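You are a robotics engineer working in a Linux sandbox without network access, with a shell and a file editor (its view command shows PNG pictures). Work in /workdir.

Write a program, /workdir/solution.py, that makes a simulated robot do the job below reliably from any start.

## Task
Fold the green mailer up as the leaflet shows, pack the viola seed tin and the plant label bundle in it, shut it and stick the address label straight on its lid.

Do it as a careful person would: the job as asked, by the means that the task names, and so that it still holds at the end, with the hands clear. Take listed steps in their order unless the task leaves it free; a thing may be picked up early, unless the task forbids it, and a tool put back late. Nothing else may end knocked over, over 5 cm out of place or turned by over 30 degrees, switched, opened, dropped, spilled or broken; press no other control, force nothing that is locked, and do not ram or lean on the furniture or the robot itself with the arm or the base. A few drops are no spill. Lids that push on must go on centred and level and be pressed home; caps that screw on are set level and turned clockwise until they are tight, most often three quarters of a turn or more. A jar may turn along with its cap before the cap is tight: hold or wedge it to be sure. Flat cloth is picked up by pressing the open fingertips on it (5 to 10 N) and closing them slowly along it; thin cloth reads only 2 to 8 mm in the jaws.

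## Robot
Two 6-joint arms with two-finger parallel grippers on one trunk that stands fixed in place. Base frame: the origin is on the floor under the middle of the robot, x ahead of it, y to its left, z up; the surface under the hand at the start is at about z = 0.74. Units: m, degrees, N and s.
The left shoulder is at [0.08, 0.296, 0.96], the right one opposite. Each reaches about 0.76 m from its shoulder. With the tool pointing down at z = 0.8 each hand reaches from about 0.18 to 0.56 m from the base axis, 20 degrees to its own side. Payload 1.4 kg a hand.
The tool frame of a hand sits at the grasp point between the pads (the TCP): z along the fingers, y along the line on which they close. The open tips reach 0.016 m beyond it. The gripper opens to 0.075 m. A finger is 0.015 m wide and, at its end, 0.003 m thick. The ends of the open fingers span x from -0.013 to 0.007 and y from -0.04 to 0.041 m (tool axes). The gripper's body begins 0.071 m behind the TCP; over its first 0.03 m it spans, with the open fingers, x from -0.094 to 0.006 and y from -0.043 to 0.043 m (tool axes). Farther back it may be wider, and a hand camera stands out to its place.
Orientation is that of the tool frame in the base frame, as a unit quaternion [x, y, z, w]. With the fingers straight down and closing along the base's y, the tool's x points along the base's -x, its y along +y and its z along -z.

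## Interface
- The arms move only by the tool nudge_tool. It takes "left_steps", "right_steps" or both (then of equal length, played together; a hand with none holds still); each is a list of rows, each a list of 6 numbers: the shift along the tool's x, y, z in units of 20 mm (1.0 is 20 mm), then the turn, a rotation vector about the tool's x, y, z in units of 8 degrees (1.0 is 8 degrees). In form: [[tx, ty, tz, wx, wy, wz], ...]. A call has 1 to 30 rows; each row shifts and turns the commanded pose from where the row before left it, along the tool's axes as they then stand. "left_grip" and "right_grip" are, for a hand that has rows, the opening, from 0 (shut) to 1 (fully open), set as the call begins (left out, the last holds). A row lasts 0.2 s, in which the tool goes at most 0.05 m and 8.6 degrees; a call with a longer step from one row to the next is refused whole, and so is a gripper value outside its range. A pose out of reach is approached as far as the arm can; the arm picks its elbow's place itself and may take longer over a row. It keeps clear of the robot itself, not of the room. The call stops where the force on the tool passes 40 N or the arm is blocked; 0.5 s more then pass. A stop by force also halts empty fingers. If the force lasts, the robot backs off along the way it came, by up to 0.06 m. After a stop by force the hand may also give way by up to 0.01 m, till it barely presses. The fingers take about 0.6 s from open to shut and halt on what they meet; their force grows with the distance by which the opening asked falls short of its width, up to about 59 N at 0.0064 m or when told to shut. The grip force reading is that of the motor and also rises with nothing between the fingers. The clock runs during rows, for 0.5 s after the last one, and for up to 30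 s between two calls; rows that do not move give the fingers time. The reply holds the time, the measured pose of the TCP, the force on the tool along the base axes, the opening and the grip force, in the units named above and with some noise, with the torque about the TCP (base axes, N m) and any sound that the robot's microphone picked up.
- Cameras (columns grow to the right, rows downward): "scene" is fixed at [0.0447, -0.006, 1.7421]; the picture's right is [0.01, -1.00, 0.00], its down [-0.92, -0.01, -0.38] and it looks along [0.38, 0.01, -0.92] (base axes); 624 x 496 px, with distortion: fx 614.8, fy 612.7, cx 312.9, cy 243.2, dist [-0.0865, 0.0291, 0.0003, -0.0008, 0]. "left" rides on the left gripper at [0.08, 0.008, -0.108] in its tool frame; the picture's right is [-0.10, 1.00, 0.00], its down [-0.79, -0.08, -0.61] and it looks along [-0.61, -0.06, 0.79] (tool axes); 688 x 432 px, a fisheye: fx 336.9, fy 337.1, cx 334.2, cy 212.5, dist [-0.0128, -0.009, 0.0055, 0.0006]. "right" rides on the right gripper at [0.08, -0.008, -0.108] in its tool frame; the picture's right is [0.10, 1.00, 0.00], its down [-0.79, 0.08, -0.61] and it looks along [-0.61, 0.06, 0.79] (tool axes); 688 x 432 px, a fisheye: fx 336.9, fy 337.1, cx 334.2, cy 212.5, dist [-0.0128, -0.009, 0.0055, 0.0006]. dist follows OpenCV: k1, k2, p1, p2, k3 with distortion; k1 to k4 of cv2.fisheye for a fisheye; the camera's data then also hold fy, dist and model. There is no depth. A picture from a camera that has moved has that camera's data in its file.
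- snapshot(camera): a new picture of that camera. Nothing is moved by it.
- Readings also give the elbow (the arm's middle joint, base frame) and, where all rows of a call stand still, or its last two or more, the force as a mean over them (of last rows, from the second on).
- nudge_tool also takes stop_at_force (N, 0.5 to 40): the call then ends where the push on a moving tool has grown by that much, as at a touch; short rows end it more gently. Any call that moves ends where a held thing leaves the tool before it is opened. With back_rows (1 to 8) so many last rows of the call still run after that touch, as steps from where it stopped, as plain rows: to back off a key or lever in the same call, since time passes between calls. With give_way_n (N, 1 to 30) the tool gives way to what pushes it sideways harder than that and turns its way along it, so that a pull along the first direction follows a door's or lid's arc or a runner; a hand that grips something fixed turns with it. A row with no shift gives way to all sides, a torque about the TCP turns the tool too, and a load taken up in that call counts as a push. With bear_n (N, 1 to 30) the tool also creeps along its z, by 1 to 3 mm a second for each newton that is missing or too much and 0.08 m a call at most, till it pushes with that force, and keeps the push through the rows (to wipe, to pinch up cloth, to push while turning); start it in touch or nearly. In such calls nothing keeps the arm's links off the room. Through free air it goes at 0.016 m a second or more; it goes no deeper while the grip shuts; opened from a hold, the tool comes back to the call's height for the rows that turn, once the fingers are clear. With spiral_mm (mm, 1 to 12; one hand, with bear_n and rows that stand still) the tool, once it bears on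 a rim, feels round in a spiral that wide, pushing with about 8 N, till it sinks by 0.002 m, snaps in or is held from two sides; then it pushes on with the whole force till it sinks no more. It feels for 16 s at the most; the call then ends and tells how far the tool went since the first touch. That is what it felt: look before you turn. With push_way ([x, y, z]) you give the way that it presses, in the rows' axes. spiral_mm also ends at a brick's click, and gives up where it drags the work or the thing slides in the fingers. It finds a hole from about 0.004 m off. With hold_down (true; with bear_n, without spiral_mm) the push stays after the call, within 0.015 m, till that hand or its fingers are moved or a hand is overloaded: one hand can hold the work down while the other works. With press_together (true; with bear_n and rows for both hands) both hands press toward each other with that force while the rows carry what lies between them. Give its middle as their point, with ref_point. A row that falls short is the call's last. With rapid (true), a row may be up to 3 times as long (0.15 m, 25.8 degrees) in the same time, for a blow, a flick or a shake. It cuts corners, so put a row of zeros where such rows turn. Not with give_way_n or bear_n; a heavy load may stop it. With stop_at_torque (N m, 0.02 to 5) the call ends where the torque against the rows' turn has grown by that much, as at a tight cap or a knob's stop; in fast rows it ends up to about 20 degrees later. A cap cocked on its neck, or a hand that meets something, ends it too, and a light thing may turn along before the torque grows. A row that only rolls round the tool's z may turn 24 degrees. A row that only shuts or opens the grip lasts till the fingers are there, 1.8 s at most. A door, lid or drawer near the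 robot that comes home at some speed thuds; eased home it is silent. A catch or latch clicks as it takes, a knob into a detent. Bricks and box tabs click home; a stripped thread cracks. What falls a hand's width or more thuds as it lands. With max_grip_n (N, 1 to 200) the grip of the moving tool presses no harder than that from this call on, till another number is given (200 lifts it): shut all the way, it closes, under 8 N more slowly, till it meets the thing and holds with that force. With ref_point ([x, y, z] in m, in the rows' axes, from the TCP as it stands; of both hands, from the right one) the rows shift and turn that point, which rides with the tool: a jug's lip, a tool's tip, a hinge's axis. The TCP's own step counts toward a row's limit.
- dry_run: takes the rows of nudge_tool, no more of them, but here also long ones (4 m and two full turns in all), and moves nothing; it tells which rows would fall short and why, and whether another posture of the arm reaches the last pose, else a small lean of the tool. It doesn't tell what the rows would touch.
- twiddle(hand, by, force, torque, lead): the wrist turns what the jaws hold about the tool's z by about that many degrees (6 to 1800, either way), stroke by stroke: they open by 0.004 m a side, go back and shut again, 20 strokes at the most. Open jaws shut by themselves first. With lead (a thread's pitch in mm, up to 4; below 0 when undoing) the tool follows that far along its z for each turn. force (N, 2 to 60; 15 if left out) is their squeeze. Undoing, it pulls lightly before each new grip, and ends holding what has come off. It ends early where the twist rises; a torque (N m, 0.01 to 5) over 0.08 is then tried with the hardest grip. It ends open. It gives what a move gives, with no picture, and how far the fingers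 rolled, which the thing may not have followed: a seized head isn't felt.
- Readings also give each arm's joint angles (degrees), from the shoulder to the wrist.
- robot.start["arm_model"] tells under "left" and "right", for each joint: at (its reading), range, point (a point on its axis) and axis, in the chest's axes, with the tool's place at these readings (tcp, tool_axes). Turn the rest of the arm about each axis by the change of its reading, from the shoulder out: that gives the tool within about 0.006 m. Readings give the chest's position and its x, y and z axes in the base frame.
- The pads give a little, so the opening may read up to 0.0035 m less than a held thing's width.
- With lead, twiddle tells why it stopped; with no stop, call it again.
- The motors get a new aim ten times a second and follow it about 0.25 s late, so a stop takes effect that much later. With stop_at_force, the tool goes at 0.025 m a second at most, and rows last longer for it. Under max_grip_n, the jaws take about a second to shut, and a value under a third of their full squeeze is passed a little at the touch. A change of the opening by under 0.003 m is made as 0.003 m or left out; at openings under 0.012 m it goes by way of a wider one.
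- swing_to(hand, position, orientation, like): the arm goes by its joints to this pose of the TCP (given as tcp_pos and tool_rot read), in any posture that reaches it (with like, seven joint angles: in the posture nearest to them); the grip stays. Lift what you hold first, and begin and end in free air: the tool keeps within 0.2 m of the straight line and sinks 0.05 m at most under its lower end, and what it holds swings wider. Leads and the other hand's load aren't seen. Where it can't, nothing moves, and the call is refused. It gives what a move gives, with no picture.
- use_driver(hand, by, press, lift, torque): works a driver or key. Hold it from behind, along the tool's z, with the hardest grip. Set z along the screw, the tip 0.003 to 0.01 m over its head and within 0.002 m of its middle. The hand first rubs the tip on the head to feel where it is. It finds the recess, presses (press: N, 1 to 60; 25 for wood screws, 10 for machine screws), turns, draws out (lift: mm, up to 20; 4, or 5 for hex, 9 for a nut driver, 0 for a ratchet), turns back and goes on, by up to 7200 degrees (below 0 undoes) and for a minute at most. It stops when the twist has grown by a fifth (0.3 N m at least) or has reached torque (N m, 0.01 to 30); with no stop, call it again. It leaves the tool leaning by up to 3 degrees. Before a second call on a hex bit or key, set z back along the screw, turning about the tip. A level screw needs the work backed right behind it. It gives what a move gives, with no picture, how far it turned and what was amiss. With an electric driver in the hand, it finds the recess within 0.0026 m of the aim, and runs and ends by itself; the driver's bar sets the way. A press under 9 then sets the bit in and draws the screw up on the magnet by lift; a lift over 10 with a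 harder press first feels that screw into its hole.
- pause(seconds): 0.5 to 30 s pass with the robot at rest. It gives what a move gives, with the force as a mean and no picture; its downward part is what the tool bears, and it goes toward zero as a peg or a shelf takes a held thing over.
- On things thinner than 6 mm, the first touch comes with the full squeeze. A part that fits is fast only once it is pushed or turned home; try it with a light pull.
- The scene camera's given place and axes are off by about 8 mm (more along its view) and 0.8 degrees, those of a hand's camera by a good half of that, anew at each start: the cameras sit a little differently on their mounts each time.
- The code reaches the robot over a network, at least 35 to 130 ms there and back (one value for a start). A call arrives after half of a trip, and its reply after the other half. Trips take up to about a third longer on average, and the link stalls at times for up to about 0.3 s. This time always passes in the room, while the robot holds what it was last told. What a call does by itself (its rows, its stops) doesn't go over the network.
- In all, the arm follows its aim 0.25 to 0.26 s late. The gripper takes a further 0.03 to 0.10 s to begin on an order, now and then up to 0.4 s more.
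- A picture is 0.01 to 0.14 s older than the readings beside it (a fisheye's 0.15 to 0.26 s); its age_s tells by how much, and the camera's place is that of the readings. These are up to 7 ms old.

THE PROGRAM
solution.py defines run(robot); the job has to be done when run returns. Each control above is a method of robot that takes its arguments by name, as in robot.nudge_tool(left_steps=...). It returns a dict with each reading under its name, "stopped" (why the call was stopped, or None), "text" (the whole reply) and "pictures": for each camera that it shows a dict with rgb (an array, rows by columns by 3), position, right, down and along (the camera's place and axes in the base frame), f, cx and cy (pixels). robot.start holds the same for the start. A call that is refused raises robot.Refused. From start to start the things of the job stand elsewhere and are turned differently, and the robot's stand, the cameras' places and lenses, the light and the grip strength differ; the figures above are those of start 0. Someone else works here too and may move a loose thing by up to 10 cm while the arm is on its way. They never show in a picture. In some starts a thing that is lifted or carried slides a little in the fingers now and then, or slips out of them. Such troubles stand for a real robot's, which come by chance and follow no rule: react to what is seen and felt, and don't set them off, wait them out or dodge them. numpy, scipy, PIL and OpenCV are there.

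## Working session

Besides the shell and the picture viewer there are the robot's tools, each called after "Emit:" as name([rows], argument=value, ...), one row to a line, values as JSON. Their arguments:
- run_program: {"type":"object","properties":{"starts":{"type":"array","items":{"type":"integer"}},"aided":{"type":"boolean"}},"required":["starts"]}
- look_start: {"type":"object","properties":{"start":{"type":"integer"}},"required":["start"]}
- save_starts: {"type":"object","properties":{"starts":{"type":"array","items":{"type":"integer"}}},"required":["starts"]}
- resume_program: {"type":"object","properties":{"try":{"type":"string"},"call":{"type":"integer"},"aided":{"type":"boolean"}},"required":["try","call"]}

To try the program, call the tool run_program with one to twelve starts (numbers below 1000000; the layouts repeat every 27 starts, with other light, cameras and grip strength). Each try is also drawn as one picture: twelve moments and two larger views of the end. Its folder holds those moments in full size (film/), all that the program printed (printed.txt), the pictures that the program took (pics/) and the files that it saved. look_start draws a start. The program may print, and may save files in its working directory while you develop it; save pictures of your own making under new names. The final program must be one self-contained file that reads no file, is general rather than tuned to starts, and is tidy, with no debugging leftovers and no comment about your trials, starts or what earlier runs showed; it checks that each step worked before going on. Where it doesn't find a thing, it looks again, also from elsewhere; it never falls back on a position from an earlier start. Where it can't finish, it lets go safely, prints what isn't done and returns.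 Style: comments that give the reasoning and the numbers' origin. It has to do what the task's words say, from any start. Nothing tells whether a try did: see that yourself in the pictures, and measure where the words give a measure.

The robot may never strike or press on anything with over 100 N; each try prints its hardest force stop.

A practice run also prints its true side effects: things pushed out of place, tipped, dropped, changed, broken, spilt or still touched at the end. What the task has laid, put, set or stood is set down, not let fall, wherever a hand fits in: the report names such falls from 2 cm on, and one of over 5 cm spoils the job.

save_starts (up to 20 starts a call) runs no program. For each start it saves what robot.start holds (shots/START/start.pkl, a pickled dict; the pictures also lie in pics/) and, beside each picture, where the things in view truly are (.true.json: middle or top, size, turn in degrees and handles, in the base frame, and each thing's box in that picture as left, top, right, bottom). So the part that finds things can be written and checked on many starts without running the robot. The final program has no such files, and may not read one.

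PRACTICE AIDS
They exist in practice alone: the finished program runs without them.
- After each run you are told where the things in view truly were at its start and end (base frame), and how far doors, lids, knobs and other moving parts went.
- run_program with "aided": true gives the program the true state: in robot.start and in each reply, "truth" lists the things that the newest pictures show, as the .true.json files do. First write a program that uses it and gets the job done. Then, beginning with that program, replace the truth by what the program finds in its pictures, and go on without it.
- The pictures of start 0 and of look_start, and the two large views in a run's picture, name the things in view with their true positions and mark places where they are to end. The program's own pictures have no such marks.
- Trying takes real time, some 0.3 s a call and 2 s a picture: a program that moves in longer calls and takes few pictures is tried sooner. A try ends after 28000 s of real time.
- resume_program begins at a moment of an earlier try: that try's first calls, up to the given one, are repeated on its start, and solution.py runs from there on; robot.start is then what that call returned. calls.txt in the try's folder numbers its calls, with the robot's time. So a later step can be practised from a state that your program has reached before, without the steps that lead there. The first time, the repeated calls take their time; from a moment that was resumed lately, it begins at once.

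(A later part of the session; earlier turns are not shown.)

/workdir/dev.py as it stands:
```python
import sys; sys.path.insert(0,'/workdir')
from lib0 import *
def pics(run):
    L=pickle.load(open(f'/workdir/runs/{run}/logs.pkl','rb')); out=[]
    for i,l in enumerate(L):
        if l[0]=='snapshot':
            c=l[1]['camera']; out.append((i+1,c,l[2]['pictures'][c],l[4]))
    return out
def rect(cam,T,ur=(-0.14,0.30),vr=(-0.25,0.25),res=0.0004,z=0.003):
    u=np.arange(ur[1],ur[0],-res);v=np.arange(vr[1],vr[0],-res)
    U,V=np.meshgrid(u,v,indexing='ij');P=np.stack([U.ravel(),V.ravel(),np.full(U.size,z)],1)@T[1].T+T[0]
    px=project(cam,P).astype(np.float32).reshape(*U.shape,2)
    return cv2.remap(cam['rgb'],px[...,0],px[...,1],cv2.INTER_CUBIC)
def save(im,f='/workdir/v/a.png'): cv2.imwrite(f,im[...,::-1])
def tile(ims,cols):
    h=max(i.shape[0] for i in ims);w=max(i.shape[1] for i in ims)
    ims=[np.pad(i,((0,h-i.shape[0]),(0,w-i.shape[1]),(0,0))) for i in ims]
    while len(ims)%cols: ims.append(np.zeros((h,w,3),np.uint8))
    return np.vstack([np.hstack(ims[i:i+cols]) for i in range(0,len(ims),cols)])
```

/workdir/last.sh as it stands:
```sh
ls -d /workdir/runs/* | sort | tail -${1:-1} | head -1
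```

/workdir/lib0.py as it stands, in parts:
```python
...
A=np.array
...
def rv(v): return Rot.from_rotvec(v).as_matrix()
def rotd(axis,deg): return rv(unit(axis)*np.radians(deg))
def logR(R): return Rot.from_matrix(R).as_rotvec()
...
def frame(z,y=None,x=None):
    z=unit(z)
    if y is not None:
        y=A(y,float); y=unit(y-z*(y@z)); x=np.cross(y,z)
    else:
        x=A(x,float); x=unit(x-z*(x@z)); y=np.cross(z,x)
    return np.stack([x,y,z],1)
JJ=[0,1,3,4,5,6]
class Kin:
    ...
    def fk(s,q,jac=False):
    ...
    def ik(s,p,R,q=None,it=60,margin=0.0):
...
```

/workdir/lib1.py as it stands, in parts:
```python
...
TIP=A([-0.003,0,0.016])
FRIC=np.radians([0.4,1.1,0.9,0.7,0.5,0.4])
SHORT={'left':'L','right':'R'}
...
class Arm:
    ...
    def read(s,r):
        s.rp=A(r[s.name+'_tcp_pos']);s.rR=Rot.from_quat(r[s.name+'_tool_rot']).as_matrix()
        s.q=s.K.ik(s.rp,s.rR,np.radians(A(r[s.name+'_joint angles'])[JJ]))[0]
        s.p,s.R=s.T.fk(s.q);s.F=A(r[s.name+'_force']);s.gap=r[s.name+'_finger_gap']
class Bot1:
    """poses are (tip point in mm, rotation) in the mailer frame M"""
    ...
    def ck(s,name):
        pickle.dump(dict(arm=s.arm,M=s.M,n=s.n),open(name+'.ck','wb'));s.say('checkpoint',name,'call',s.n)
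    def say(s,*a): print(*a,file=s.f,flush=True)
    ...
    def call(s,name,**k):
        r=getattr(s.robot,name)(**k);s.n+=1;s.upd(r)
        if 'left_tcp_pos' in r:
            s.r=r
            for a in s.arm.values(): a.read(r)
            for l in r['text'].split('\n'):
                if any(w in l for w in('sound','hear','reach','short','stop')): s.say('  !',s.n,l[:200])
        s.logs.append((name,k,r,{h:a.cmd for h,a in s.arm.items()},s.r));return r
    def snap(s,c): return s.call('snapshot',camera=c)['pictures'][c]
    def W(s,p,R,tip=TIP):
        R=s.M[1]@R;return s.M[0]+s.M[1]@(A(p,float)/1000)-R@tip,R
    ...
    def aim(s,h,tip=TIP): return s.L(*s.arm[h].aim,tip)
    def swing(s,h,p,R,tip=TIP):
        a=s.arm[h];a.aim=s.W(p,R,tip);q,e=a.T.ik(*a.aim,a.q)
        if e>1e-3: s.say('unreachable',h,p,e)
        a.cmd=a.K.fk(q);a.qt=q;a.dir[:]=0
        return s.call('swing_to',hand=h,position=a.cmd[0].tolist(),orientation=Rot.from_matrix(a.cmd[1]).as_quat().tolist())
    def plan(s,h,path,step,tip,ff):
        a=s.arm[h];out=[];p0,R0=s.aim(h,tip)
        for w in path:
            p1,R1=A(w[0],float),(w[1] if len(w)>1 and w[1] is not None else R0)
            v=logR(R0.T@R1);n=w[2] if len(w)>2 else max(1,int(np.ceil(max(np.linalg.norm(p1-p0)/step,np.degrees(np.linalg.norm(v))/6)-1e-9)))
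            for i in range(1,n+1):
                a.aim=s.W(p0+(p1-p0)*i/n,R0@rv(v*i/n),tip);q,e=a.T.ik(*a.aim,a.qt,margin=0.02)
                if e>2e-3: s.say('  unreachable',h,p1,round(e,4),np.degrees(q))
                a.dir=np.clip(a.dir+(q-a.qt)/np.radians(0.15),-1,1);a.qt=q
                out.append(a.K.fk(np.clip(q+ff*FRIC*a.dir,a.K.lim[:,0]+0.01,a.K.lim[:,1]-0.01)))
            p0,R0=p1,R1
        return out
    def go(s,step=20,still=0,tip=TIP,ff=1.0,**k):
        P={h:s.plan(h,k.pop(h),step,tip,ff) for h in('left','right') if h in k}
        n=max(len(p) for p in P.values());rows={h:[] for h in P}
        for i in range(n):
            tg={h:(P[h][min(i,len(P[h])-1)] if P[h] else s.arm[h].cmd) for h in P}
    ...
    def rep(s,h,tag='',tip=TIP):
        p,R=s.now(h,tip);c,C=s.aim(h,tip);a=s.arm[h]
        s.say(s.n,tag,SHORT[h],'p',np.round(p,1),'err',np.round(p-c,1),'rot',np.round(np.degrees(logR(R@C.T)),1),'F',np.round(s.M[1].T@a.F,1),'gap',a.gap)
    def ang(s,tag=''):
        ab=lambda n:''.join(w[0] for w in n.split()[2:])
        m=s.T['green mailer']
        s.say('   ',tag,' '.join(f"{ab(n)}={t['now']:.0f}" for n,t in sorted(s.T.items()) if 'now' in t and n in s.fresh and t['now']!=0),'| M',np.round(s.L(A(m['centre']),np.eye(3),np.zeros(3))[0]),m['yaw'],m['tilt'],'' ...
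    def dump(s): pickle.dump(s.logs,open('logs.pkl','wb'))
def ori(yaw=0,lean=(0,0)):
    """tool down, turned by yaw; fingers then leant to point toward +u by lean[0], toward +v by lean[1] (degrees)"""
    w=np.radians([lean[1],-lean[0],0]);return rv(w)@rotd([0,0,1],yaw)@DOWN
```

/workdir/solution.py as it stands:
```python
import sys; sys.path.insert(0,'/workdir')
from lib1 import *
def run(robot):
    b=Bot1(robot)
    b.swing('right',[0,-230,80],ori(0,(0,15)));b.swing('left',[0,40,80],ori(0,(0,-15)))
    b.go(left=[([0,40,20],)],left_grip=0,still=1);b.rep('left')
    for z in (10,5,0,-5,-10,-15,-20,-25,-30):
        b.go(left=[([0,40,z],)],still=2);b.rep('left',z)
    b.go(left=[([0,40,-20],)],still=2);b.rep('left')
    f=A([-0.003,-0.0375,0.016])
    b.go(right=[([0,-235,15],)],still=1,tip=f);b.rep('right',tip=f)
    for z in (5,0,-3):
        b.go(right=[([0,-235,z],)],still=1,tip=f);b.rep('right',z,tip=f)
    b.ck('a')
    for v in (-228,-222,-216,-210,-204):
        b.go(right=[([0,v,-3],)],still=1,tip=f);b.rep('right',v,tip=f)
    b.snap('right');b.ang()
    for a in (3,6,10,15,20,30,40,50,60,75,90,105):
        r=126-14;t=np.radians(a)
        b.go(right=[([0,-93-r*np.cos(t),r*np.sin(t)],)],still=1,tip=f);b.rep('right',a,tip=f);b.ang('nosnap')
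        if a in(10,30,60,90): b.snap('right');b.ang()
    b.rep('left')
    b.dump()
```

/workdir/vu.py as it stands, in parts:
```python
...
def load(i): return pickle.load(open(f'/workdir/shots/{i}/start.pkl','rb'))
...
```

```bash
cd /workdir; python3 - <<'E'
from dev import *
np.set_printoptions(suppress=True,linewidth=160,precision=2)
L=pickle.load(open('runs/006_start18/logs.pkl','rb'));s=pickle.load(open('shots/18/start.pkl','rb'))
for h,rng in(('left',range(4,13)),('right',[14,16,18,20,21,23,26,27,28,30])):
    K=Kin(s['arm_model'][h])
    for i in rng:
        name,k,r,cmd,rr=L[i]
        if name!='nudge_tool': continue
        p=A(r[h+'_tcp_pos']);R=Rot.from_quat(r[h+'_tool_rot']).as_matrix()
        q,_=K.ik(p,R,np.radians(A(r[h+'_joint angles'])[JJ]));qc,_=K.ik(*cmd[h],q)
        J=K.fk(q,True)[2];print(i+1,h[0],'dq',np.degrees(qc-q),'tau',-J.T@np.r_[r[h+'_force'],r[h+'_wrist_torque']],r[h+'_wrist_torque'])
E
```

```text
5 l dq [ 0.13  0.72 -0.   -0.17 -0.12  0.24] tau [ 0.13  0.31  0.52  0.25 -0.08 -0.  ] [0.07, 0.01, -0.03]
6 l dq [ 0.15  1.1   0.25 -0.8  -0.11  0.27] tau [ 0.13  0.83  0.49  0.02  0.09 -0.06] [0.02, 0.02, 0.03]
7 l dq [ 0.2   1.82  0.37 -1.64 -0.11  0.31] tau [ 0.38  1.75  0.88 -0.03  0.09 -0.01] [0.04, -0.03, 0.0]
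8 l dq [ 0.2   2.55  0.45 -2.46 -0.1   0.31] tau [ 0.76  2.77  0.69 -0.59  0.12  0.1 ] [0.04, -0.03, -0.03]
9 l dq [ 0.2   3.32  0.51 -3.28 -0.1   0.31] tau [ 0.38  3.69  1.16 -0.59  0.4   0.04] [0.07, -0.07, -0.02]
10 l dq [ 0.37  3.98  0.62 -4.12  0.23  0.23] tau [ 0.79  4.22  0.82 -1.04  0.32  0.09] [0.1, -0.12, 0.01]
11 l dq [ 0.56  4.67  0.63 -4.8   0.67  0.15] tau [ 1.15  4.93  0.64 -1.43  0.42  0.13] [0.01, -0.11, 0.03]
12 l dq [ 0.85  5.23  0.82 -5.77  1.23  0.2 ] tau [ 1.12  6.24  0.85 -1.81  0.68  0.14] [0.06, -0.12, 0.02]
13 l dq [ 0.83  1.56  0.37 -2.95  1.23  0.17] tau [ 0.56  2.71  0.71 -0.51  0.24  0.02] [0.01, -0.08, 0.03]
15 r dq [ 0.16  0.73  0.46 -0.84 -0.38  0.17] tau [ 0.28  0.41  0.31  0.03 -0.06 -0.  ] [-0.01, 0.03, -0.01]
17 r dq [ 0.15  1.32  0.74 -1.6  -0.39  0.15] tau [ 0.44  1.64  0.81 -0.17 -0.13  0.01] [-0.17, -0.05, 0.01]
19 r dq [ 1.07  1.28  0.52 -2.07 -2.22  0.77] tau [ 0.97  1.41  0.25 -0.5  -0.43  0.05] [-0.19, -0.09, -0.04]
21 r dq [ 0.68  1.32 -0.66 -2.   -2.02  0.5 ] tau [ 0.87  0.97  0.08 -0.49 -0.42  0.01] [-0.22, 0.01, -0.05]
22 r dq [ 1.08  1.12 -0.7  -2.62 -2.84  0.84] tau [ 1.2   0.78 -0.66 -0.99 -0.6   0.07] [-0.21, -0.04, -0.06]
24 r dq [ 0.67 -1.39 -0.63 -0.85 -2.87  0.4 ] tau [ 0.9  -0.48  0.08  0.31 -0.53  0.08] [-0.07, 0.0, -0.03]
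28 r dq [ 0.99 -0.75 -1.49 -0.04 -2.75  0.89] tau [ 1.05 -0.6  -0.78 -0.31 -0.63  0.15] [-0.06, -0.07, -0.02]
29 r dq [ 0.43 -0.47 -1.64  0.21 -1.12  0.62] tau [ 0.07 -0.63 -0.44 -0.03 -0.2   0.1 ] [-0.05, -0.01, 0.06]
```

```bash
cd /workdir; python3 - <<'E'
s=open('lib1.py').read()
s=s.replace("FRIC=np.radians([0.4,1.1,0.9,0.7,0.5,0.4])","FRIC=np.radians([0.25,0.7,0.55,0.45,0.35,0.25])\nKP=A([75,75,75,19,12,10.])")
old=s[s.index("    def plan("):s.index("    def go(")]
new='''    def plan(s,h,path,step,tip,ff):
        a=s.arm[h];out=[];p0,R0=s.aim(h,tip);F0=getattr(a,'push',np.zeros(3))
        for w in path:
            w=tuple(w)+(None,)*3
            p1=p0 if w[0] is None else A(w[0],float);R1=R0 if w[1] is None else w[1];F1=F0 if w[2] is None else A(w[2],float)*np.ones(3)
            v=logR(R0.T@R1);n=w[3] or max(1,int(np.ceil(max(np.linalg.norm(p1-p0)/step,np.degrees(np.linalg.norm(v))/6,np.linalg.norm(F1-F0)/5)-1e-9)))
            for i in range(1,n+1):
                a.aim=s.W(p0+(p1-p0)*i/n,R0@rv(v*i/n),tip);q,e=a.T.ik(*a.aim,a.qt,margin=0.02)
                if e>2e-3: s.say('  unreachable',h,p1,round(e,4),np.degrees(q))
                a.dir=np.clip(a.dir+(q-a.qt)/np.radians(0.15),-1,1);a.qt=q
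                F=s.M[1]@(F0+(F1-F0)*i/n);_,R,J,_=a.T.fk(q,True);tau=J.T@np.r_[F,np.cross(R@tip,F)]
                out.append(a.K.fk(np.clip(q+ff*FRIC*a.dir+tau/KP,a.K.lim[:,0]+0.01,a.K.lim[:,1]-0.01)))
            p0,R0,F0=p1,R1,F1
        a.push=F0
        return out
'''
s=s.replace(old,new).replace("a.qt=q;a.dir[:]=0","a.qt=q;a.dir[:]=0;a.push=np.zeros(3)")
open('lib1.py','w').write(s)
E
cat > exp/e5.py <<'E'
import sys; sys.path.insert(0,'/workdir')
from lib1 import *
def run(robot):
    b=Bot1(robot)
    b.swing('right',[-130,-45,80],ori(90,(10,10)));b.swing('left',[10,60,80],ori(0,(0,-25)))
    b.go(left=[([10,60,20],),([10,60,0],),(None,None,[0,0,-14])],left_grip=0,still=1);b.rep('left')
    b.snap('scene');b.ck('a')
    f=A([-0.003,0.0375,0.016])
    for amax in (30,45,60,90):
        b.go(right=[([-130,-45,40],ori(90,(15,10)),0),([-130,-45,-4],)],tip=f);b.rep('right',tip=f)
        b.go(right=[([-113,-45,-4],None,None,3)],still=1,tip=f);b.rep('right',tip=f);b.ang()
        for a in range(10,amax+1,10):
            t=np.radians(a)
            b.go(right=[([-53.5-52*np.cos(t),-45,52*np.sin(t)-2],)],tip=f);b.rep('right',a,tip=f);b.ang()
        b.go(right=[([-135,-45,30],),([-135,-45,-4],)],tip=f,step=10);b.ang('released')
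        b.call('pause',seconds=3);b.ang('3s')
    b.snap('right')
    b.dump()
E
cp exp/e5.py solution.py
```

```text
(no output)
```

Emit:
run_program(starts=[18], aided=true)

```text
start 18: the program ran to its end; ended at 61 s after 43 calls; force stops 0; side effects: sp box is still touched; picture: runs/007_start18/film.png
truly, at the start (base frame, m): green mailer middle [0.361, 0.026, 0.741], turned -80.0 degrees; viola seed tin middle [0.336, 0.333, 0.748], turned -84.0 degrees; green mailer inside top [0.365, 0.027, 0.743], turned -80.0 degrees; plant label bundle middle [0.573, 0.271, 0.748], turned 88.0 degrees; address label middle [0.583, -0.3, 0.815], turned -84.0 degrees; green mailer left inner wall middle [0.327, 0.214, 0.741], turned to 0.0 degrees (shut 90.0, open 0.0); green mailer left wall top middle [0.333, 0.182, 0.741], turned to 0.0 degrees (shut 90.0, open 0.0); green mailer left outer wall middle [0.339, 0.148, 0.741], turned to -0.0 degrees (shut 90.0, open 0.0); green mailer left front ear middle [0.259, 0.123, 0.741], turned to -0.0 degrees (shut 90.0, open 0.0); green mailer left back ear middle [0.422, 0.152, 0.741], turned to 0.0 degrees (shut 90.0, open 0.0); green mailer right front ear middle [0.3, -0.1, 0.741], turned to -0.0 degrees (shut 90.0, open 0.0); green mailer front wall middle [0.278, 0.011, 0.741], turned to 0.0 degrees (shut 90.0, open 0.0); green mailer right outer wall middle [0.383, -0.096, 0.741], turned to -0.0 degrees (shut 90.0, open 0.0); green mailer right wall top middle [0.389, -0.129, 0.741], turned to 0.0 degrees (shut 90.0, open 0.0); green mailer right inner wall middle [0.395, -0.162, 0.741], turned to 0.0 degrees (shut 90.0, open 0.0); green mailer left lid wing middle [0.506, 0.158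, 0.741], turned to 0.0 degrees (shut 90.0, open 0.0)
truly, at the end (base frame, m): green mailer middle [0.361, 0.026, 0.741], turned -80.0 degrees; viola seed tin middle [0.336, 0.333, 0.748], turned -84.0 degrees; green mailer inside top [0.365, 0.027, 0.743], turned -80.0 degrees; plant label bundle middle [0.573, 0.271, 0.748], turned 88.0 degrees; address label middle [0.583, -0.3, 0.815], turned -84.0 degrees; green mailer left outer wall middle [0.339, 0.148, 0.742], turned to 0.0 degrees (shut 90.0, open 0.0); green mailer front wall middle [0.278, 0.011, 0.742], turned to 0.0 degrees (shut 90.0, open 0.0); green mailer right front ear middle [0.3, -0.1, 0.742], turned to -0.0 degrees (shut 90.0, open 0.0); green mailer left wall top middle [0.333, 0.181, 0.742], turned to -0.0 degrees (shut 90.0, open 0.0); green mailer left back ear middle [0.422, 0.152, 0.742], turned to 0.0 degrees (shut 90.0, open 0.0); green mailer left front ear middle [0.259, 0.123, 0.742], turned to 0.0 degrees (shut 90.0, open 0.0); green mailer back wall middle [0.444, 0.041, 0.741], turned to 0.0 degrees (shut 90.0, open 0.0); green mailer left inner wall middle [0.327, 0.214, 0.742], turned to -0.0 degrees (shut 90.0, open 0.0); green mailer right outer wall middle [0.383, -0.096, 0.741], turned to -0.0 degrees (shut 90.0, open 0.0); green mailer right wall top middle [0.389, -0.129, 0.742], turned to -0.0 degrees (shut 90.0, open 0.0); green mailer left lid wing middle [0.506, 0.158, 0.741], turned to 0.0 degrees (shut 90.0, open 0.0)
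truly, parts that move: green mailer left inner wall turns from 90 (shut) to 0 (open) degrees: 0 at the start, 0 to 0 on the way, -0 at the end; green mailer left wall top turns from 90 (shut) to 0 (open) degrees: 0 at the start, 0 to 0 on the way, -0 at the end; green mailer left outer wall turns from 90 (shut) to 0 (open) degrees: -0 at the start, -0 to -0 on the way, 0 at the end; green mailer left front ear turns from 90 (shut) to 0 (open) degrees: -0 at the start, -0 to -0 on the way, 0 at the end; green mailer left back ear turns from 90 (shut) to 0 (open) degrees: 0 at the start, 0 to 0 on the way, 0 at the end; green mailer right front ear turns from 90 (shut) to 0 (open) degrees: -0 at the start, -0 to -0 on the way, -0 at the end; green mailer front wall turns from 90 (shut) to 0 (open) degrees: 0 at the start, 0 to 0 on the way, 0 at the end; green mailer right outer wall turns from 90 (shut) to 0 (open) degrees: -0 at the start, -0 to -0 on the way, -0 at the end
```

```bash
cd /workdir; cat $(sh last.sh)/log.txt | cut -c1-130
```

```text
3  L p [ 6.1 65.6 -3.9] err [-3.9  5.6 -3.9] rot [1.1 0.2 0.2] F [ 0.5  2.7 16.8] gap 0.0
checkpoint a call 4
5  R p [-132.6  -45.3   -5.3] err [-2.6 -0.3 -1.3] rot [-0.4  0.6 -0.2] F [0.1 0.4 0.9] gap 0.0751
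6  R p [-123.4  -47.6   -6.4] err [-10.4  -2.6  -2.4] rot [-0.8  2.  -0.1] F [-3.4 -1.3  1.7] gap 0.0751
      | M [0. 0. 1.] -80.0 0 
7 10 R p [-117.3  -49.3    2.1] err [-12.6  -4.3  -5. ] rot [-0.7  2.2  0.2] F [ 0.  -0.3 -0.4] gap 0.0751
      | M [0. 0. 1.] -80.0 0 
8 20 R p [-104.   -41.6   15.8] err [-1.7  3.4  0.1] rot [0.8 0.3 0.3] F [-0.5  0.9 -1.3] gap 0.0751
      | M [0. 0. 1.] -80.0 0 
9 30 R p [-100.1  -43.9   22.8] err [-1.6  1.1 -1.2] rot [0.6 0.3 0.2] F [-0.5  0.4 -1.5] gap 0.0751
      | M [0. 0. 1.] -80.0 0 
    released  | M [0. 0. 1.] -80.0 0 
    3s  | M [0. 0. 1.] -80.0 0 
12  R p [-132.5  -47.1   -6.3] err [-2.5 -2.1 -2.3] rot [-0.3  0.2  0. ] F [ 0.6 -0.6  0.5] gap 0.0751
13  R p [-123.3  -47.    -5.8] err [-10.3  -2.   -1.8] rot [-0.4  1.8 -0. ] F [-3.5 -0.8  1.5] gap 0.0751
      | M [0. 0. 1.] -80.0 0 
14 10 R p [-115.5  -47.9    2.4] err [-10.8  -2.9  -4.7] rot [-0.   2.7  0. ] F [-0.8  0.5 -1.8] gap 0.0751
      | M [0. 0. 1.] -80.0 0 
15 20 R p [-103.8  -40.8   15.5] err [-1.5  4.2 -0.3] rot [1.2 0.8 0.3] F [-0.3 -0.1 -0.5] gap 0.0751
      | M [0. 0. 1.] -80.0 0 
16 30 R p [-100.4  -42.2   22.6] err [-1.8  2.8 -1.4] rot [0.9 0.9 0.2] F [-0.3  0.4 -2.3] gap 0.0751
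      | M [0. 0. 1.] -80.0 0 
17 40 R p [-94.8 -42.   30.2] err [-1.4  3.  -1.3] rot [0.7 0.7 0.1] F [-0.3  1.  -1.7] gap 0.0751
      | M [0. 0. 1.] -80.0 0 
    released  | M [0. 0. 1.] -80.0 0 
    3s  | M [0. 0. 1.] -80.0 0 
20  R p [-131.4  -45.9   -4.5] err [-1.4 -0.9 -0.5] rot [-0.4  0.5  0.1] F [ 0.9 -0.1  0.1] gap 0.0751
21  R p [-123.   -45.5   -5.4] err [-10.   -0.5  -1.4] rot [-0.4  2.   0.1] F [-2.9 -1.   1.7] gap 0.0751
      | M [0. 0. 1.] -80.0 0 
22 10 R p [-117.2  -48.     0.9] err [-12.5  -3.   -6.1] rot [-0.2  3.1  0.4] F [-0.3  0.2 -1.3] gap 0.0751
      | M [0. 0. 1.] -80.0 0 
23 20 R p [-103.2  -41.7   15.9] err [-0.9  3.3  0.1] rot [1.  0.5 0.4] F [-0.7 -0.7 -1.2] gap 0.0751
      | M [0. 0. 1.] -80.0 0 
24 30 R p [-100.3  -42.5   23.1] err [-1.8  2.5 -0.9] rot [0.7 0.6 0.4] F [ 0.5  0.5 -2. ] gap 0.0751
      | M [0. 0. 1.] -80.0 0 
25 40 R p [-94.4 -42.   30.8] err [-1.   3.  -0.7] rot [0.7 0.5 0.4] F [-0.3  0.4 -2.2] gap 0.0751
      | M [0. 0. 1.] -80.0 0 
26 50 R p [-87.6 -44.4  37. ] err [-0.7  0.6 -0.8] rot [0.4 0.4 0.4] F [ 0.1  0.1 -1.1] gap 0.0751
      | M [0. 0. 1.] -80.0 0 
27 60 R p [-79.3 -43.8  43.8] err [0.2 1.2 0.8] rot [0.5 0.1 0.3] F [-2.1 -0.4 -0.3] gap 0.0751
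      | M [0. 0. 1.] -80.0 0 
    released  | M [0. 0. 1.] -80.0 0 
    3s  | M [0. 0. 1.] -80.0 0 
30  R p [-131.8  -46.2   -3.8] err [-1.8 -1.2  0.2] rot [-0.4  0.3  0.2] F [0.2 0.6 0.1] gap 0.0751
31  R p [-123.2  -46.9   -4.8] err [-10.2  -1.9  -0.8] rot [-0.2  2.  -0.1] F [-4.3 -0.3  2.3] gap 0.0751
      | M [0. 0. 1.] -80.0 0 
32 10 R p [-114.8  -48.3    4.5] err [-10.1  -3.3  -2.5] rot [-0.1  2.3 -0. ] F [ 1.   0.4 -0.8] gap 0.0751
      | M [0. 0. 1.] -80.0 0 
33 20 R p [-104.7  -42.5   15.2] err [-2.3  2.5 -0.6] rot [1.  0.7 0.2] F [ 0.  0. -2.] gap 0.0751
      | M [0. 0. 1.] -80.0 0 
34 30 R p [-100.3  -42.9   24.2] err [-1.7  2.1  0.2] rot [0.9 0.7 0.1] F [-0.2  0.4 -1. ] gap 0.0751
      | M [0. 0. 1.] -80.0 0 
35 40 R p [-94.7 -42.9  31. ] err [-1.3  2.1 -0.4] rot [0.7 0.6 0. ] F [-0.4  0.2 -2.1] gap 0.0751
      | M [0. 0. 1.] -80.0 0 
36 50 R p [-88.1 -42.1  38.9] err [-1.2  2.9  1.1] rot [0.7 0.4 0.1] F [-0.  -0.2 -1. ] gap 0.0751
      | M [0. 0. 1.] -80.0 0 
37 60 R p [-79.6 -42.6  44.7] err [-0.1  2.4  1.7] rot [0.6 0.2 0.1] F [-2.6 -1.  -0.3] gap 0.0751
      | M [0. 0. 1.] -80.0 0 
38 70 R p [-71.1 -42.6  48.3] err [0.2 2.4 1.4] rot [ 0.6 -0.1 -0.1] F [-2.3 -0.4 -0.5] gap 0.0751
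      | M [0. 0. 1.] -80.0 0 
39 80 R p [-62.  -43.6  50.4] err [0.5 1.4 1.2] rot [ 0.3 -0.1 -0.1] F [-2.2 -1.1  0.1] gap 0.0751
      | M [0. 0. 1.] -80.0 0 
40 90 R p [-51.6 -43.7  50.5] err [1.9 1.3 0.5] rot [ 0.2 -0.3 -0.1] F [-1.9 -0.8 -0.1] gap 0.0751
      | M [0. 0. 1.] -80.0 0 
    released  | M [0. 0. 1.] -80.0 0 
    3s  | M [0. 0. 1.] -80.0 0 
```

```bash
cd /workdir; cp runs/007_start18/a.ck v/a18.ck; cat > exp/e6.py <<'E'
import sys; sys.path.insert(0,'/workdir')
from lib1 import *
def run(robot):
    b=Bot1(robot,ck='/workdir/v/a18.ck')
    f=A([-0.003,-0.0375,0.016])
    b.go(right=[([0,-235,60],ori(0,(0,8)),0)],tip=f);b.snap('right')
    now=lambda n:b.T['green mailer right '+n]['now']
    for F,steps in ((5,8),(8,12)):
        b.go(right=[([0,-235,60],ori(0,(0,8)),0),([0,-235,0],None,[0,0,-1])],tip=f)
        b.go(right=[([0,-221,0],None,[0,F,-2],4)],still=1,tip=f);b.rep('right',tip=f)
        for i in range(steps):
            t=np.radians(now('outer wall')+now('wall top')+now('inner wall'))
            p=b.now('right',f)[0];d=A([0,np.sin(t),np.cos(t)])
            b.go(right=[(A([0,p[1],p[2]])+8*d,None,F*A([0,np.cos(t),-np.sin(t)]))],tip=f);b.rep('right',i,tip=f);b.ang()
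            if i>1 and now('outer wall')+now('inner wall')<1: break
        b.go(right=[(b.now('right',f)[0]+[0,-20,10],None,0),([0,-235,70],)],tip=f);b.ang('released')
        b.call('pause',seconds=3);b.ang('3s')
        if now('outer wall')+now('inner wall')>3: break
    b.snap('right')
    b.dump()
E
cp exp/e6.py solution.py
```

```text
(no output)
```

Emit:
resume_program(try="007_start18", call=4, aided=true)

```text
start 18: the program ran to its end; ended at 41 s after 31 calls; force stops 0; side effects: sp box is still touched; picture: runs/008_start18/film.png
truly, at the start (base frame, m): green mailer middle [0.361, 0.026, 0.741], turned -80.0 degrees; viola seed tin middle [0.336, 0.333, 0.748], turned -84.0 degrees; green mailer inside top [0.365, 0.027, 0.743], turned -80.0 degrees; plant label bundle middle [0.573, 0.271, 0.748], turned 88.0 degrees; address label middle [0.583, -0.3, 0.815], turned -84.0 degrees; green mailer left inner wall middle [0.327, 0.214, 0.741], turned to 0.0 degrees (shut 90.0, open 0.0); green mailer left wall top middle [0.333, 0.182, 0.741], turned to 0.0 degrees (shut 90.0, open 0.0); green mailer left outer wall middle [0.339, 0.148, 0.741], turned to -0.0 degrees (shut 90.0, open 0.0); green mailer left front ear middle [0.259, 0.123, 0.741], turned to -0.0 degrees (shut 90.0, open 0.0); green mailer left back ear middle [0.422, 0.152, 0.741], turned to 0.0 degrees (shut 90.0, open 0.0); green mailer right front ear middle [0.3, -0.1, 0.741], turned to -0.0 degrees (shut 90.0, open 0.0); green mailer front wall middle [0.278, 0.011, 0.741], turned to 0.0 degrees (shut 90.0, open 0.0); green mailer right outer wall middle [0.383, -0.096, 0.741], turned to -0.0 degrees (shut 90.0, open 0.0); green mailer right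 wall top middle [0.389, -0.129, 0.741], turned to 0.0 degrees (shut 90.0, open 0.0); green mailer right inner wall middle [0.395, -0.162, 0.741], turned to 0.0 degrees (shut 90.0, open 0.0); green mailer left lid wing middle [0.506, 0.158, 0.741], turned to 0.0 degrees (shut 90.0, open 0.0)
truly, at the end (base frame, m): green mailer middle [0.361, 0.026, 0.741], turned -80.0 degrees; viola seed tin middle [0.336, 0.333, 0.748], turned -84.0 degrees; green mailer inside top [0.365, 0.027, 0.743], turned -80.0 degrees; plant label bundle middle [0.573, 0.271, 0.748], turned 88.0 degrees; address label middle [0.583, -0.3, 0.815], turned -84.0 degrees; green mailer left outer wall middle [0.339, 0.148, 0.741], turned to 0.0 degrees (shut 90.0, open 0.0); green mailer right inner wall middle [0.395, -0.161, 0.747], turned to 6.4 degrees (shut 90.0, open 0.0); green mailer left wall top middle [0.333, 0.182, 0.742], turned to -0.0 degrees (shut 90.0, open 0.0); green mailer left back ear middle [0.422, 0.153, 0.742], turned to 0.0 degrees (shut 90.0, open 0.0); green mailer left front ear middle [0.259, 0.123, 0.742], turned to 0.0 degrees (shut 90.0, open 0.0); green mailer right wall top middle [0.389, -0.129, 0.742], turned to 4.0 degrees (shut 90.0, open 0.0); green mailer back wall middle [0.444, 0.041, 0.741], turned to 0.0 degrees (shut 90.0, open 0.0); green mailer front wall middle [0.278, 0.011, 0.742], turned to 0.0 degrees (shut 90.0, open 0.0); green mailer right outer wall middle [0.383, -0.096, 0.741], turned to -0.0 degrees (shut 90.0, open 0.0); green mailer left inner wall middle [0.327, 0.214, 0.742], turned to -0.0 degrees (shut 90.0, open 0.0); green mailer right front ear middle [0.3, -0.1, 0.742], turned to -0.0 degrees (shut 90.0, open 0.0)
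truly, parts that move: green mailer left inner wall turns from 90 (shut) to 0 (open) degrees: 0 at the start, 0 to 0 on the way, -0 at the end; green mailer left wall top turns from 90 (shut) to 0 (open) degrees: 0 at the start, 0 to 0 on the way, -0 at the end; green mailer left outer wall turns from 90 (shut) to 0 (open) degrees: -0 at the start, -0 to -0 on the way, 0 at the end; green mailer left front ear turns from 90 (shut) to 0 (open) degrees: -0 at the start, -0 to -0 on the way, 0 at the end; green mailer left back ear turns from 90 (shut) to 0 (open) degrees: 0 at the start, 0 to 0 on the way, 0 at the end; green mailer right front ear turns from 90 (shut) to 0 (open) degrees: -0 at the start, -0 to -0 on the way, -0 at the end; green mailer front wall turns from 90 (shut) to 0 (open) degrees: 0 at the start, 0 to 0 on the way, 0 at the end; green mailer right outer wall turns from 90 (shut) to 0 (open) degrees: -0 at the start, -0 to 6.4 on the way, -0 at the end
```

```bash
cd /workdir; cat $(sh last.sh)/log.txt | cut -c1-130
```

```text
8  R p [  -3.8 -217.1   -1.8] err [-3.8  3.9 -1.8] rot [0.9 0.7 0.1] F [-2.3 -4.8  0.6] gap 0.0751
9 0 R p [  -3.9 -216.8    5.1] err [-3.9  0.3 -1.1] rot [0.1 0.9 0.2] F [-2.8 -5.4 -0.4] gap 0.0751
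     riw=0 row=2 rwt=1 | M [0. 0. 1.] -80.0 0 
10 1 R p [  -3.7 -216.3   11.4] err [-3.7  0.  -1.7] rot [0.1 0.8 0.1] F [ 0.5 -4.4 -0.5] gap 0.0751
     riw=2 row=3 rwt=3 | M [0. 0. 1.] -80.0 0 
11 2 R p [  -4.1 -215.3   17.8] err [-4.1 -0.2 -1.5] rot [0.2 0.5 0.1] F [-0.2 -4.8 -1.4] gap 0.0751
     riw=4 row=4 rwt=5 | M [0. 0. 1.] -80.0 0 
12 3 R p [  -4.  -214.3   22.8] err [-4.  -0.8 -2.8] rot [0.2 0.6 0.1] F [ 0.1 -5.6 -1.2] gap 0.0751
     riw=6 row=5 rwt=6 | M [0. 0. 1.] -80.0 0 
13 4 R p [  -3.9 -212.2   29.7] err [-3.9 -0.2 -0.8] rot [0.  0.7 0.4] F [-2.2 -4.4  0.1] gap 0.0751
     riw=8 row=6 rwt=9 | M [0. 0. 1.] -80.0 0 
14 5 R p [  -4.3 -210.8   33.2] err [-4.3 -1.8 -3.8] rot [-0.2  0.9  0. ] F [-2.9 -5.   0.1] gap 0.0751
     riw=10 row=6 rwt=10 | M [0. 0. 1.] -80.0 0 
15 6 R p [  -3.9 -209.6   36.1] err [-3.9 -2.3 -4.3] rot [-0.2  0.9  0. ] F [ 0.3 -5.8  0.4] gap 0.0751
     riw=11 row=6 rwt=12 | M [0. 0. 1.] -80.0 0 
16 7 R p [  -3.9 -208.4   38.4] err [-3.9 -2.6 -4.7] rot [-0.2  0.9  0. ] F [-0.4 -5.2  0.2] gap 0.0751
     riw=12 row=6 rwt=12 | M [0. 0. 1.] -80.0 0 
    released riw=0 row=0 rwt=-0 | M [0. 0. 1.] -80.0 0 
    3s riw=0 row=0 rwt=-0 | M [0. 0. 1.] -80.0 0 
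20  R p [  -6.1 -215.9   -1.8] err [-6.1  5.1 -1.8] rot [1.  1.1 0.1] F [-2.3 -7.4 -0.3] gap 0.0751
21 0 R p [  -5.6 -215.6    4.3] err [-5.6  0.3 -1.8] rot [-0.5  1.4  0.2] F [ 1.4 -7.6 -1.9] gap 0.0751
     riw=0 row=2 | M [0. 0. 1.] -80.0 0 
22 1 R p [  -5.9 -215.1   11.6] err [-5.9  0.1 -0.8] rot [-0.4  1.1  0.3] F [-0.7 -7.3 -0.4] gap 0.0751
     riw=3 row=3 rwt=3 | M [0. 0. 1.] -80.0 0 
23 2 R p [  -5.9 -213.8   18.6] err [-5.9  0.  -0.9] rot [-0.3  1.2  0.3] F [-2.8 -7.3  1.7] gap 0.0751
     riw=6 row=3 rwt=7 | M [0. 0. 1.] -80.0 0 
24 3 R p [  -6.3 -211.    24.9] err [-6.3  0.6 -1.3] rot [-0.4  1.6  0.3] F [-0.1 -7.1 -0.2] gap 0.0751
     riw=12 row=1 rwt=12 | M [0. 0. 1.] -80.0 0 
25 4 R p [  -6.  -209.1   28.3] err [-6.  -1.4 -3.9] rot [-0.3  1.3  0.3] F [-0.3 -8.9  1.4] gap 0.0751
     riw=14 rwt=14 | M [0. 0. 1.] -80.0 0 
26 5 R p [  -6.3 -207.3   31.4] err [-6.3 -2.1 -4. ] rot [-0.7  1.5  0.5] F [-0.4 -6.7  2. ] gap 0.0751
     riw=17 rwt=16 | M [0. 0. 1.] -80.0 0 
27 6 R p [  -6.2 -206.1   33.4] err [-6.2 -3.1 -4.7] rot [-0.9  1.2  0.2] F [ 0.4 -6.6  1. ] gap 0.0751
     riw=18 rwt=16 | M [0. 0. 1.] -80.0 0 
28 7 R p [  -6.3 -205.4   34.9] err [-6.3 -3.8 -5.1] rot [-0.9  1.2  0.2] F [ 1.2 -6.   0. ] gap 0.0751
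     riw=19 rwt=17 | M [0. 0. 1.] -80.0 0 
29 8 R p [  -6.2 -205.3   34.8] err [-6.2 -4.6 -6.6] rot [-0.9  1.1  0.3] F [-0.3 -5.7  2.2] gap 0.0751
     riw=19 rwt=17 | M [0. 0. 1.] -80.0 0 
30 9 R p [  -6.2 -204.5   35.7] err [-6.2 -3.9 -5.6] rot [-0.9  1.2  0.2] F [-0.1 -6.3  1.4] gap 0.0751
     riw=20 rwt=17 | M [0. 0. 1.] -80.0 0 
31 10 R p [  -6.2 -204.5   35.7] err [-6.2 -4.8 -6.4] rot [-0.9  1.2  0.2] F [ 0.9 -6.5  0.9] gap 0.0751
     riw=20 rwt=17 | M [0. 0. 1.] -80.0 0 
32 11 R p [  -6.2 -204.5   35.8] err [-6.2 -4.8 -6.3] rot [-0.9  1.2  0.2] F [ 1.2 -6.   1.7] gap 0.0751
     riw=20 rwt=17 | M [0. 0. 1.] -80.0 0 
    released riw=6 rwt=4 | M [0. 0. 1.] -80.0 0 
    3s riw=6 rwt=4 | M [0. 0. 1.] -80.0 0 
```

```bash
cd /workdir
cat > box.py <<'E'
from lib0 import *
# panel: parent, hinge point, direction in which the panel leaves the hinge
PAN={'fw':(None,(-53.5,0),(-1,0)),'bw':(None,(53.5,0),(1,0)),'l':('bw',(114.2,0),(1,0)),'tf':('l',(218.2,0),(1,0))}
for c,g in(('l',1),('r',-1)):
    PAN[c+'fe']=('fw',(0,90*g),(0,g));PAN[c+'be']=('bw',(0,90*g),(0,g));PAN[c+'lw']=('l',(0,81.7*g),(0,g))
    PAN[c+'ow']=(None,(0,93.3*g),(0,g));PAN[c+'wt']=(c+'ow',(0,154.3*g),(0,g));PAN[c+'iw']=(c+'wt',(0,161.2*g),(0,g))
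def panel(n,ang):
    if n is None: return np.zeros(3),np.eye(3)
    par,h,d=PAN[n];t,R=panel(par,ang);h=A([*h,1.4]);Q=rotd([d[1],-d[0],0],ang.get(n,0))
    return t+R@(h-Q@h),R@Q
def pt(n,ang,u,v,z=1.4):
    t,R=panel(n,ang);return t+R@A([u,v,z])
def angles(b): return {''.join(w[0] for w in n.split()[2:]):t['now'] for n,t in b.T.items() if 'now' in t}
E
cat > exp/e7.py <<'E'
import sys; sys.path.insert(0,'/workdir')
from lib1 import *
from box import *
def run(robot):
    b=Bot1(robot)
    b.swing('left',[170,150,90],ori(0,(15,-12)));b.swing('right',[100,-30,90],ori(90,(20,25)))
    b.go(right=[([100,-30,15],),([100,-30,2],),(None,None,[0,0,-14])],right_grip=0,still=1);b.rep('right')
    b.snap('left')
    f=A([0.002,0.0375,0.016])
    b.go(left=[([175,148,20],),([175,148,-1],None,[0,0,-1]),([175,134,-1],None,[0,-7,-2],4)],tip=f);b.rep('left',tip=f);b.ang()
    for a in (10,20,30,40,50):
        t=np.radians(a);p=pt('llw',{'llw':a},175,134,0)
        b.go(left=[(p,None,7*A([0,-np.cos(t),-np.sin(t)])+3*A([0,-np.sin(t),np.cos(t)]))],tip=f);b.rep('left',a,tip=f);b.ang()
    b.go(left=[(b.now('left',f)[0]+[0,20,10],None,0),([175,160,80],)],tip=f);b.ang('released')
    b.go(right=[(None,None,0),([100,-30,20],),([20,-20,20],ori(90,(20,25))),([20,-20,2],),(None,None,[0,0,-18])],still=1);b.rep('right')
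    b.snap('scene');b.ang();b.ck('b')
    b.dump()
E
cp exp/e7.py solution.py
```

```text
(no output)
```

Emit:
run_program(starts=[18], aided=true)

```text
start 18: the program ran to its end; ended at 17 s after 13 calls; force stops 0; side effects: sp box is still touched; picture: runs/009_start18/film.png
truly, at the start (base frame, m): green mailer middle [0.361, 0.026, 0.741], turned -80.0 degrees; viola seed tin middle [0.336, 0.333, 0.748], turned -84.0 degrees; green mailer inside top [0.365, 0.027, 0.743], turned -80.0 degrees; plant label bundle middle [0.573, 0.271, 0.748], turned 88.0 degrees; address label middle [0.583, -0.3, 0.815], turned -84.0 degrees; green mailer left inner wall middle [0.327, 0.214, 0.741], turned to 0.0 degrees (shut 90.0, open 0.0); green mailer left wall top middle [0.333, 0.182, 0.741], turned to 0.0 degrees (shut 90.0, open 0.0); green mailer left outer wall middle [0.339, 0.148, 0.741], turned to -0.0 degrees (shut 90.0, open 0.0); green mailer left front ear middle [0.259, 0.123, 0.741], turned to -0.0 degrees (shut 90.0, open 0.0); green mailer left back ear middle [0.422, 0.152, 0.741], turned to 0.0 degrees (shut 90.0, open 0.0); green mailer right front ear middle [0.3, -0.1, 0.741], turned to -0.0 degrees (shut 90.0, open 0.0); green mailer front wall middle [0.278, 0.011, 0.741], turned to 0.0 degrees (shut 90.0, open 0.0); green mailer right outer wall middle [0.383, -0.096, 0.741], turned to -0.0 degrees (shut 90.0, open 0.0); green mailer right wall top middle [0.389, -0.129, 0.741], turned to 0.0 degrees (shut 90.0, open 0.0); green mailer right inner wall middle [0.395, -0.162, 0.741], turned to 0.0 degrees (shut 90.0, open 0.0); green mailer left lid wing middle [0.506, 0.158, 0.741], turned to 0.0 degrees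 (shut 90.0, open 0.0)
truly, at the end (base frame, m): green mailer middle [0.363, 0.028, 0.741], turned -81.0 degrees; viola seed tin middle [0.336, 0.333, 0.748], turned -84.0 degrees; green mailer inside top [0.367, 0.028, 0.743], turned -81.0 degrees; plant label bundle middle [0.573, 0.271, 0.748], turned 88.0 degrees; address label middle [0.583, -0.3, 0.815], turned -84.0 degrees; green mailer back wall middle [0.446, 0.041, 0.742], turned to 0.0 degrees (shut 90.0, open 0.0); green mailer right outer wall middle [0.383, -0.095, 0.741], turned to 0.0 degrees (shut 90.0, open 0.0); green mailer left lid wing middle [0.511, 0.156, 0.75], turned to 22.1 degrees (shut 90.0, open 0.0); green mailer front wall middle [0.28, 0.014, 0.742], turned to 0.1 degrees (shut 90.0, open 0.0); green mailer right back ear middle [0.462, -0.071, 0.742], turned to 0.1 degrees (shut 90.0, open 0.0); green mailer right front ear middle [0.299, -0.097, 0.742], turned to 0.0 degrees (shut 90.0, open 0.0); green mailer right wall top middle [0.388, -0.128, 0.742], turned to -0.0 degrees (shut 90.0, open 0.0); green mailer left back ear middle [0.426, 0.153, 0.742], turned to 0.1 degrees (shut 90.0, open 0.0); green mailer left outer wall middle [0.343, 0.15, 0.741], turned to 0.0 degrees (shut 90.0, open 0.0); green mailer right inner wall middle [0.393, -0.161, 0.742], turned to -0.0 degrees (shut 90.0, open 0.0); green mailer lid middle [0.527, 0.054, 0.742], turned to 0.0 degrees (shut 90.0, open 0.0)
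truly, parts that move: green mailer left inner wall turns from 90 (shut) to 0 (open) degrees: 0 at the start, 0 to 0 on the way, 0 at the end; green mailer left wall top turns from 90 (shut) to 0 (open) degrees: 0 at the start, 0 to 0 on the way, 0 at the end; green mailer left outer wall turns from 90 (shut) to 0 (open) degrees: -0 at the start, -0 to -0 on the way, 0 at the end; green mailer left front ear turns from 90 (shut) to 0 (open) degrees: -0 at the start, -0 to -0 on the way, -0 at the end; green mailer left back ear turns from 90 (shut) to 0 (open) degrees: 0 at the start, 0 to 0.1 on the way, 0.1 at the end; green mailer right front ear turns from 90 (shut) to 0 (open) degrees: -0 at the start, -0 to -0 on the way, 0 at the end; green mailer front wall turns from 90 (shut) to 0 (open) degrees: 0 at the start, 0 to 0.1 on the way, 0.1 at the end; green mailer right outer wall turns from 90 (shut) to 0 (open) degrees: -0 at the start, -0 to -0 on the way, 0 at the end
```

```bash
cd /workdir; cat $(sh last.sh)/log.txt | cut -c1-130
```

```text
3  R p [ 94.5 -29.8   0.1] err [-5.5  0.2 -1.9] rot [-0.3  0.4 -0.2] F [-5.4 -1.8 22.5] gap 0.0
5  L p [169.7 129.   -2.3] err [-5.3 -5.  -1.3] rot [-0.7  1.1 -0.5] F [-1.9  6.4  2.4] gap 0.0751
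     lbe=0 l=0 rbe=0 rlw=0 | M [0. 0. 2.] -80.0 0 
6 10 L p [171.8 127.2   7.8] err [-3.2 -6.2 -1.3] rot [-0.1  0.7 -0.6] F [-0.5  5.3 -1.3] gap 0.0751
     lbe=0 llw=10 l=0 rbe=0 rlw=0 | M [0. 1. 2.] -80.0 0 
7 20 L p [173.8 124.   16.6] err [-1.2 -7.3 -1.4] rot [-0.5  0.  -0.8] F [ 0.6  4.7 -1.4] gap 0.0751
     lbe=0 llw=19 l=1 rbe=0 rlw=0 | M [1. 1. 2.] -81.0 0 
8 30 L p [173.8 120.9  23.3] err [-1.2 -6.8 -3.1] rot [-0.4  0.1 -0.6] F [ 0.5  4.7 -0.2] gap 0.0751
     lbe=0 llw=28 l=0 rbe=0 rlw=0 | M [1. 1. 2.] -81.0 0 
9 40 L p [173.3 114.7  32.7] err [-1.7 -8.  -1.2] rot [-0.5  0.1 -0.7] F [-1.9  5.7  0.4] gap 0.0751
     lbe=0 llw=41 l=0 rbe=0 rlw=0 | M [1. 1. 2.] -81.0 0 
10 50 L p [173.3 107.5  39.9] err [-1.7 -8.8 -0.7] rot [-0.5 -0.2 -0.9] F [1.8 3.8 2.2] gap 0.0751
     lbe=0 llw=52 l=0 rbe=0 rlw=0 | M [1. 1. 2.] -81.0 0 
    released lbe=0 llw=22 l=0 rbe=0 rlw=0 | M [1. 1. 2.] -81.0 0 
12  R p [ 14.6 -23.2  -1.5] err [-5.4 -3.2 -3.5] rot [-0.7  0.5 -0.4] F [-5.3 -2.6 25.8] gap 0.0
     fw=0 lbe=0 llw=22 rbe=0 | M [2. 2. 1.] -81.0 0 
checkpoint b call 13
```

```bash
cd /workdir; cp runs/009_start18/b.ck v/b18.ck; cat > exp/e8.py <<'E'
import sys; sys.path.insert(0,'/workdir')
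from lib1 import *
from box import *
def run(robot):
    b=Bot1(robot,ck='/workdir/v/b18.ck')
    b.M=(A([0.363,0.028,0.740]),rotd([0,0,1],9))
    def grasp(al,w=38,back=0):
        an={'bw':al,'llw':w};t,R=panel('llw',an)
        ps=np.radians(np.interp(al,[0,60,130],[15,-10,-35]))
        z=A([np.sin(ps),-np.cos(ps),0])
        return pt('llw',an,170,106)-back*R@z,R@frame(z,y=[0,0,-1])
    p,R=grasp(0)
    b.go(left=[(p+[0,45,25],R)],left_grip=0.3)
    b.go(left=[(p+[0,45,-3],),(p+[0,0,-3],)],still=1,step=10);b.rep('left');b.snap('left');b.ang()
    b.go(left=[(p,)],left_grip=0,max_grip_n=25,still=5);b.rep('left');b.snap('scene');b.ang()
    a0=0
    for amax,hold in ((30,0),(60,0),(60,10),(90,0),(110,0),(110,10),(125,0)):
        b.go(left=[grasp(a) for a in np.linspace(a0,amax,8)],left_grip=0,still=1);b.rep('left',amax);b.ang('max')
        if hold: b.call('pause',seconds=hold);b.ang('held')
        a0=max(0,amax*0.55-15)
        b.go(left=[grasp(a) for a in np.linspace(amax,amax*0.7,4)],still=1)
        b.go(left=[grasp(a) for a in np.linspace(amax*0.7,amax*0.55,4)],left_grip=0.5,still=3);b.ang('open');b.rep('left')
        a0=angles(b)['bw']
        b.go(left=[grasp(a0)],still=1);b.ang('open2');b.snap('scene');a0=angles(b)['bw']
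        b.go(left=[grasp(a0)],left_grip=0,still=5)
    b.dump()
E
cp exp/e8.py solution.py
```

```text
(no output)
```

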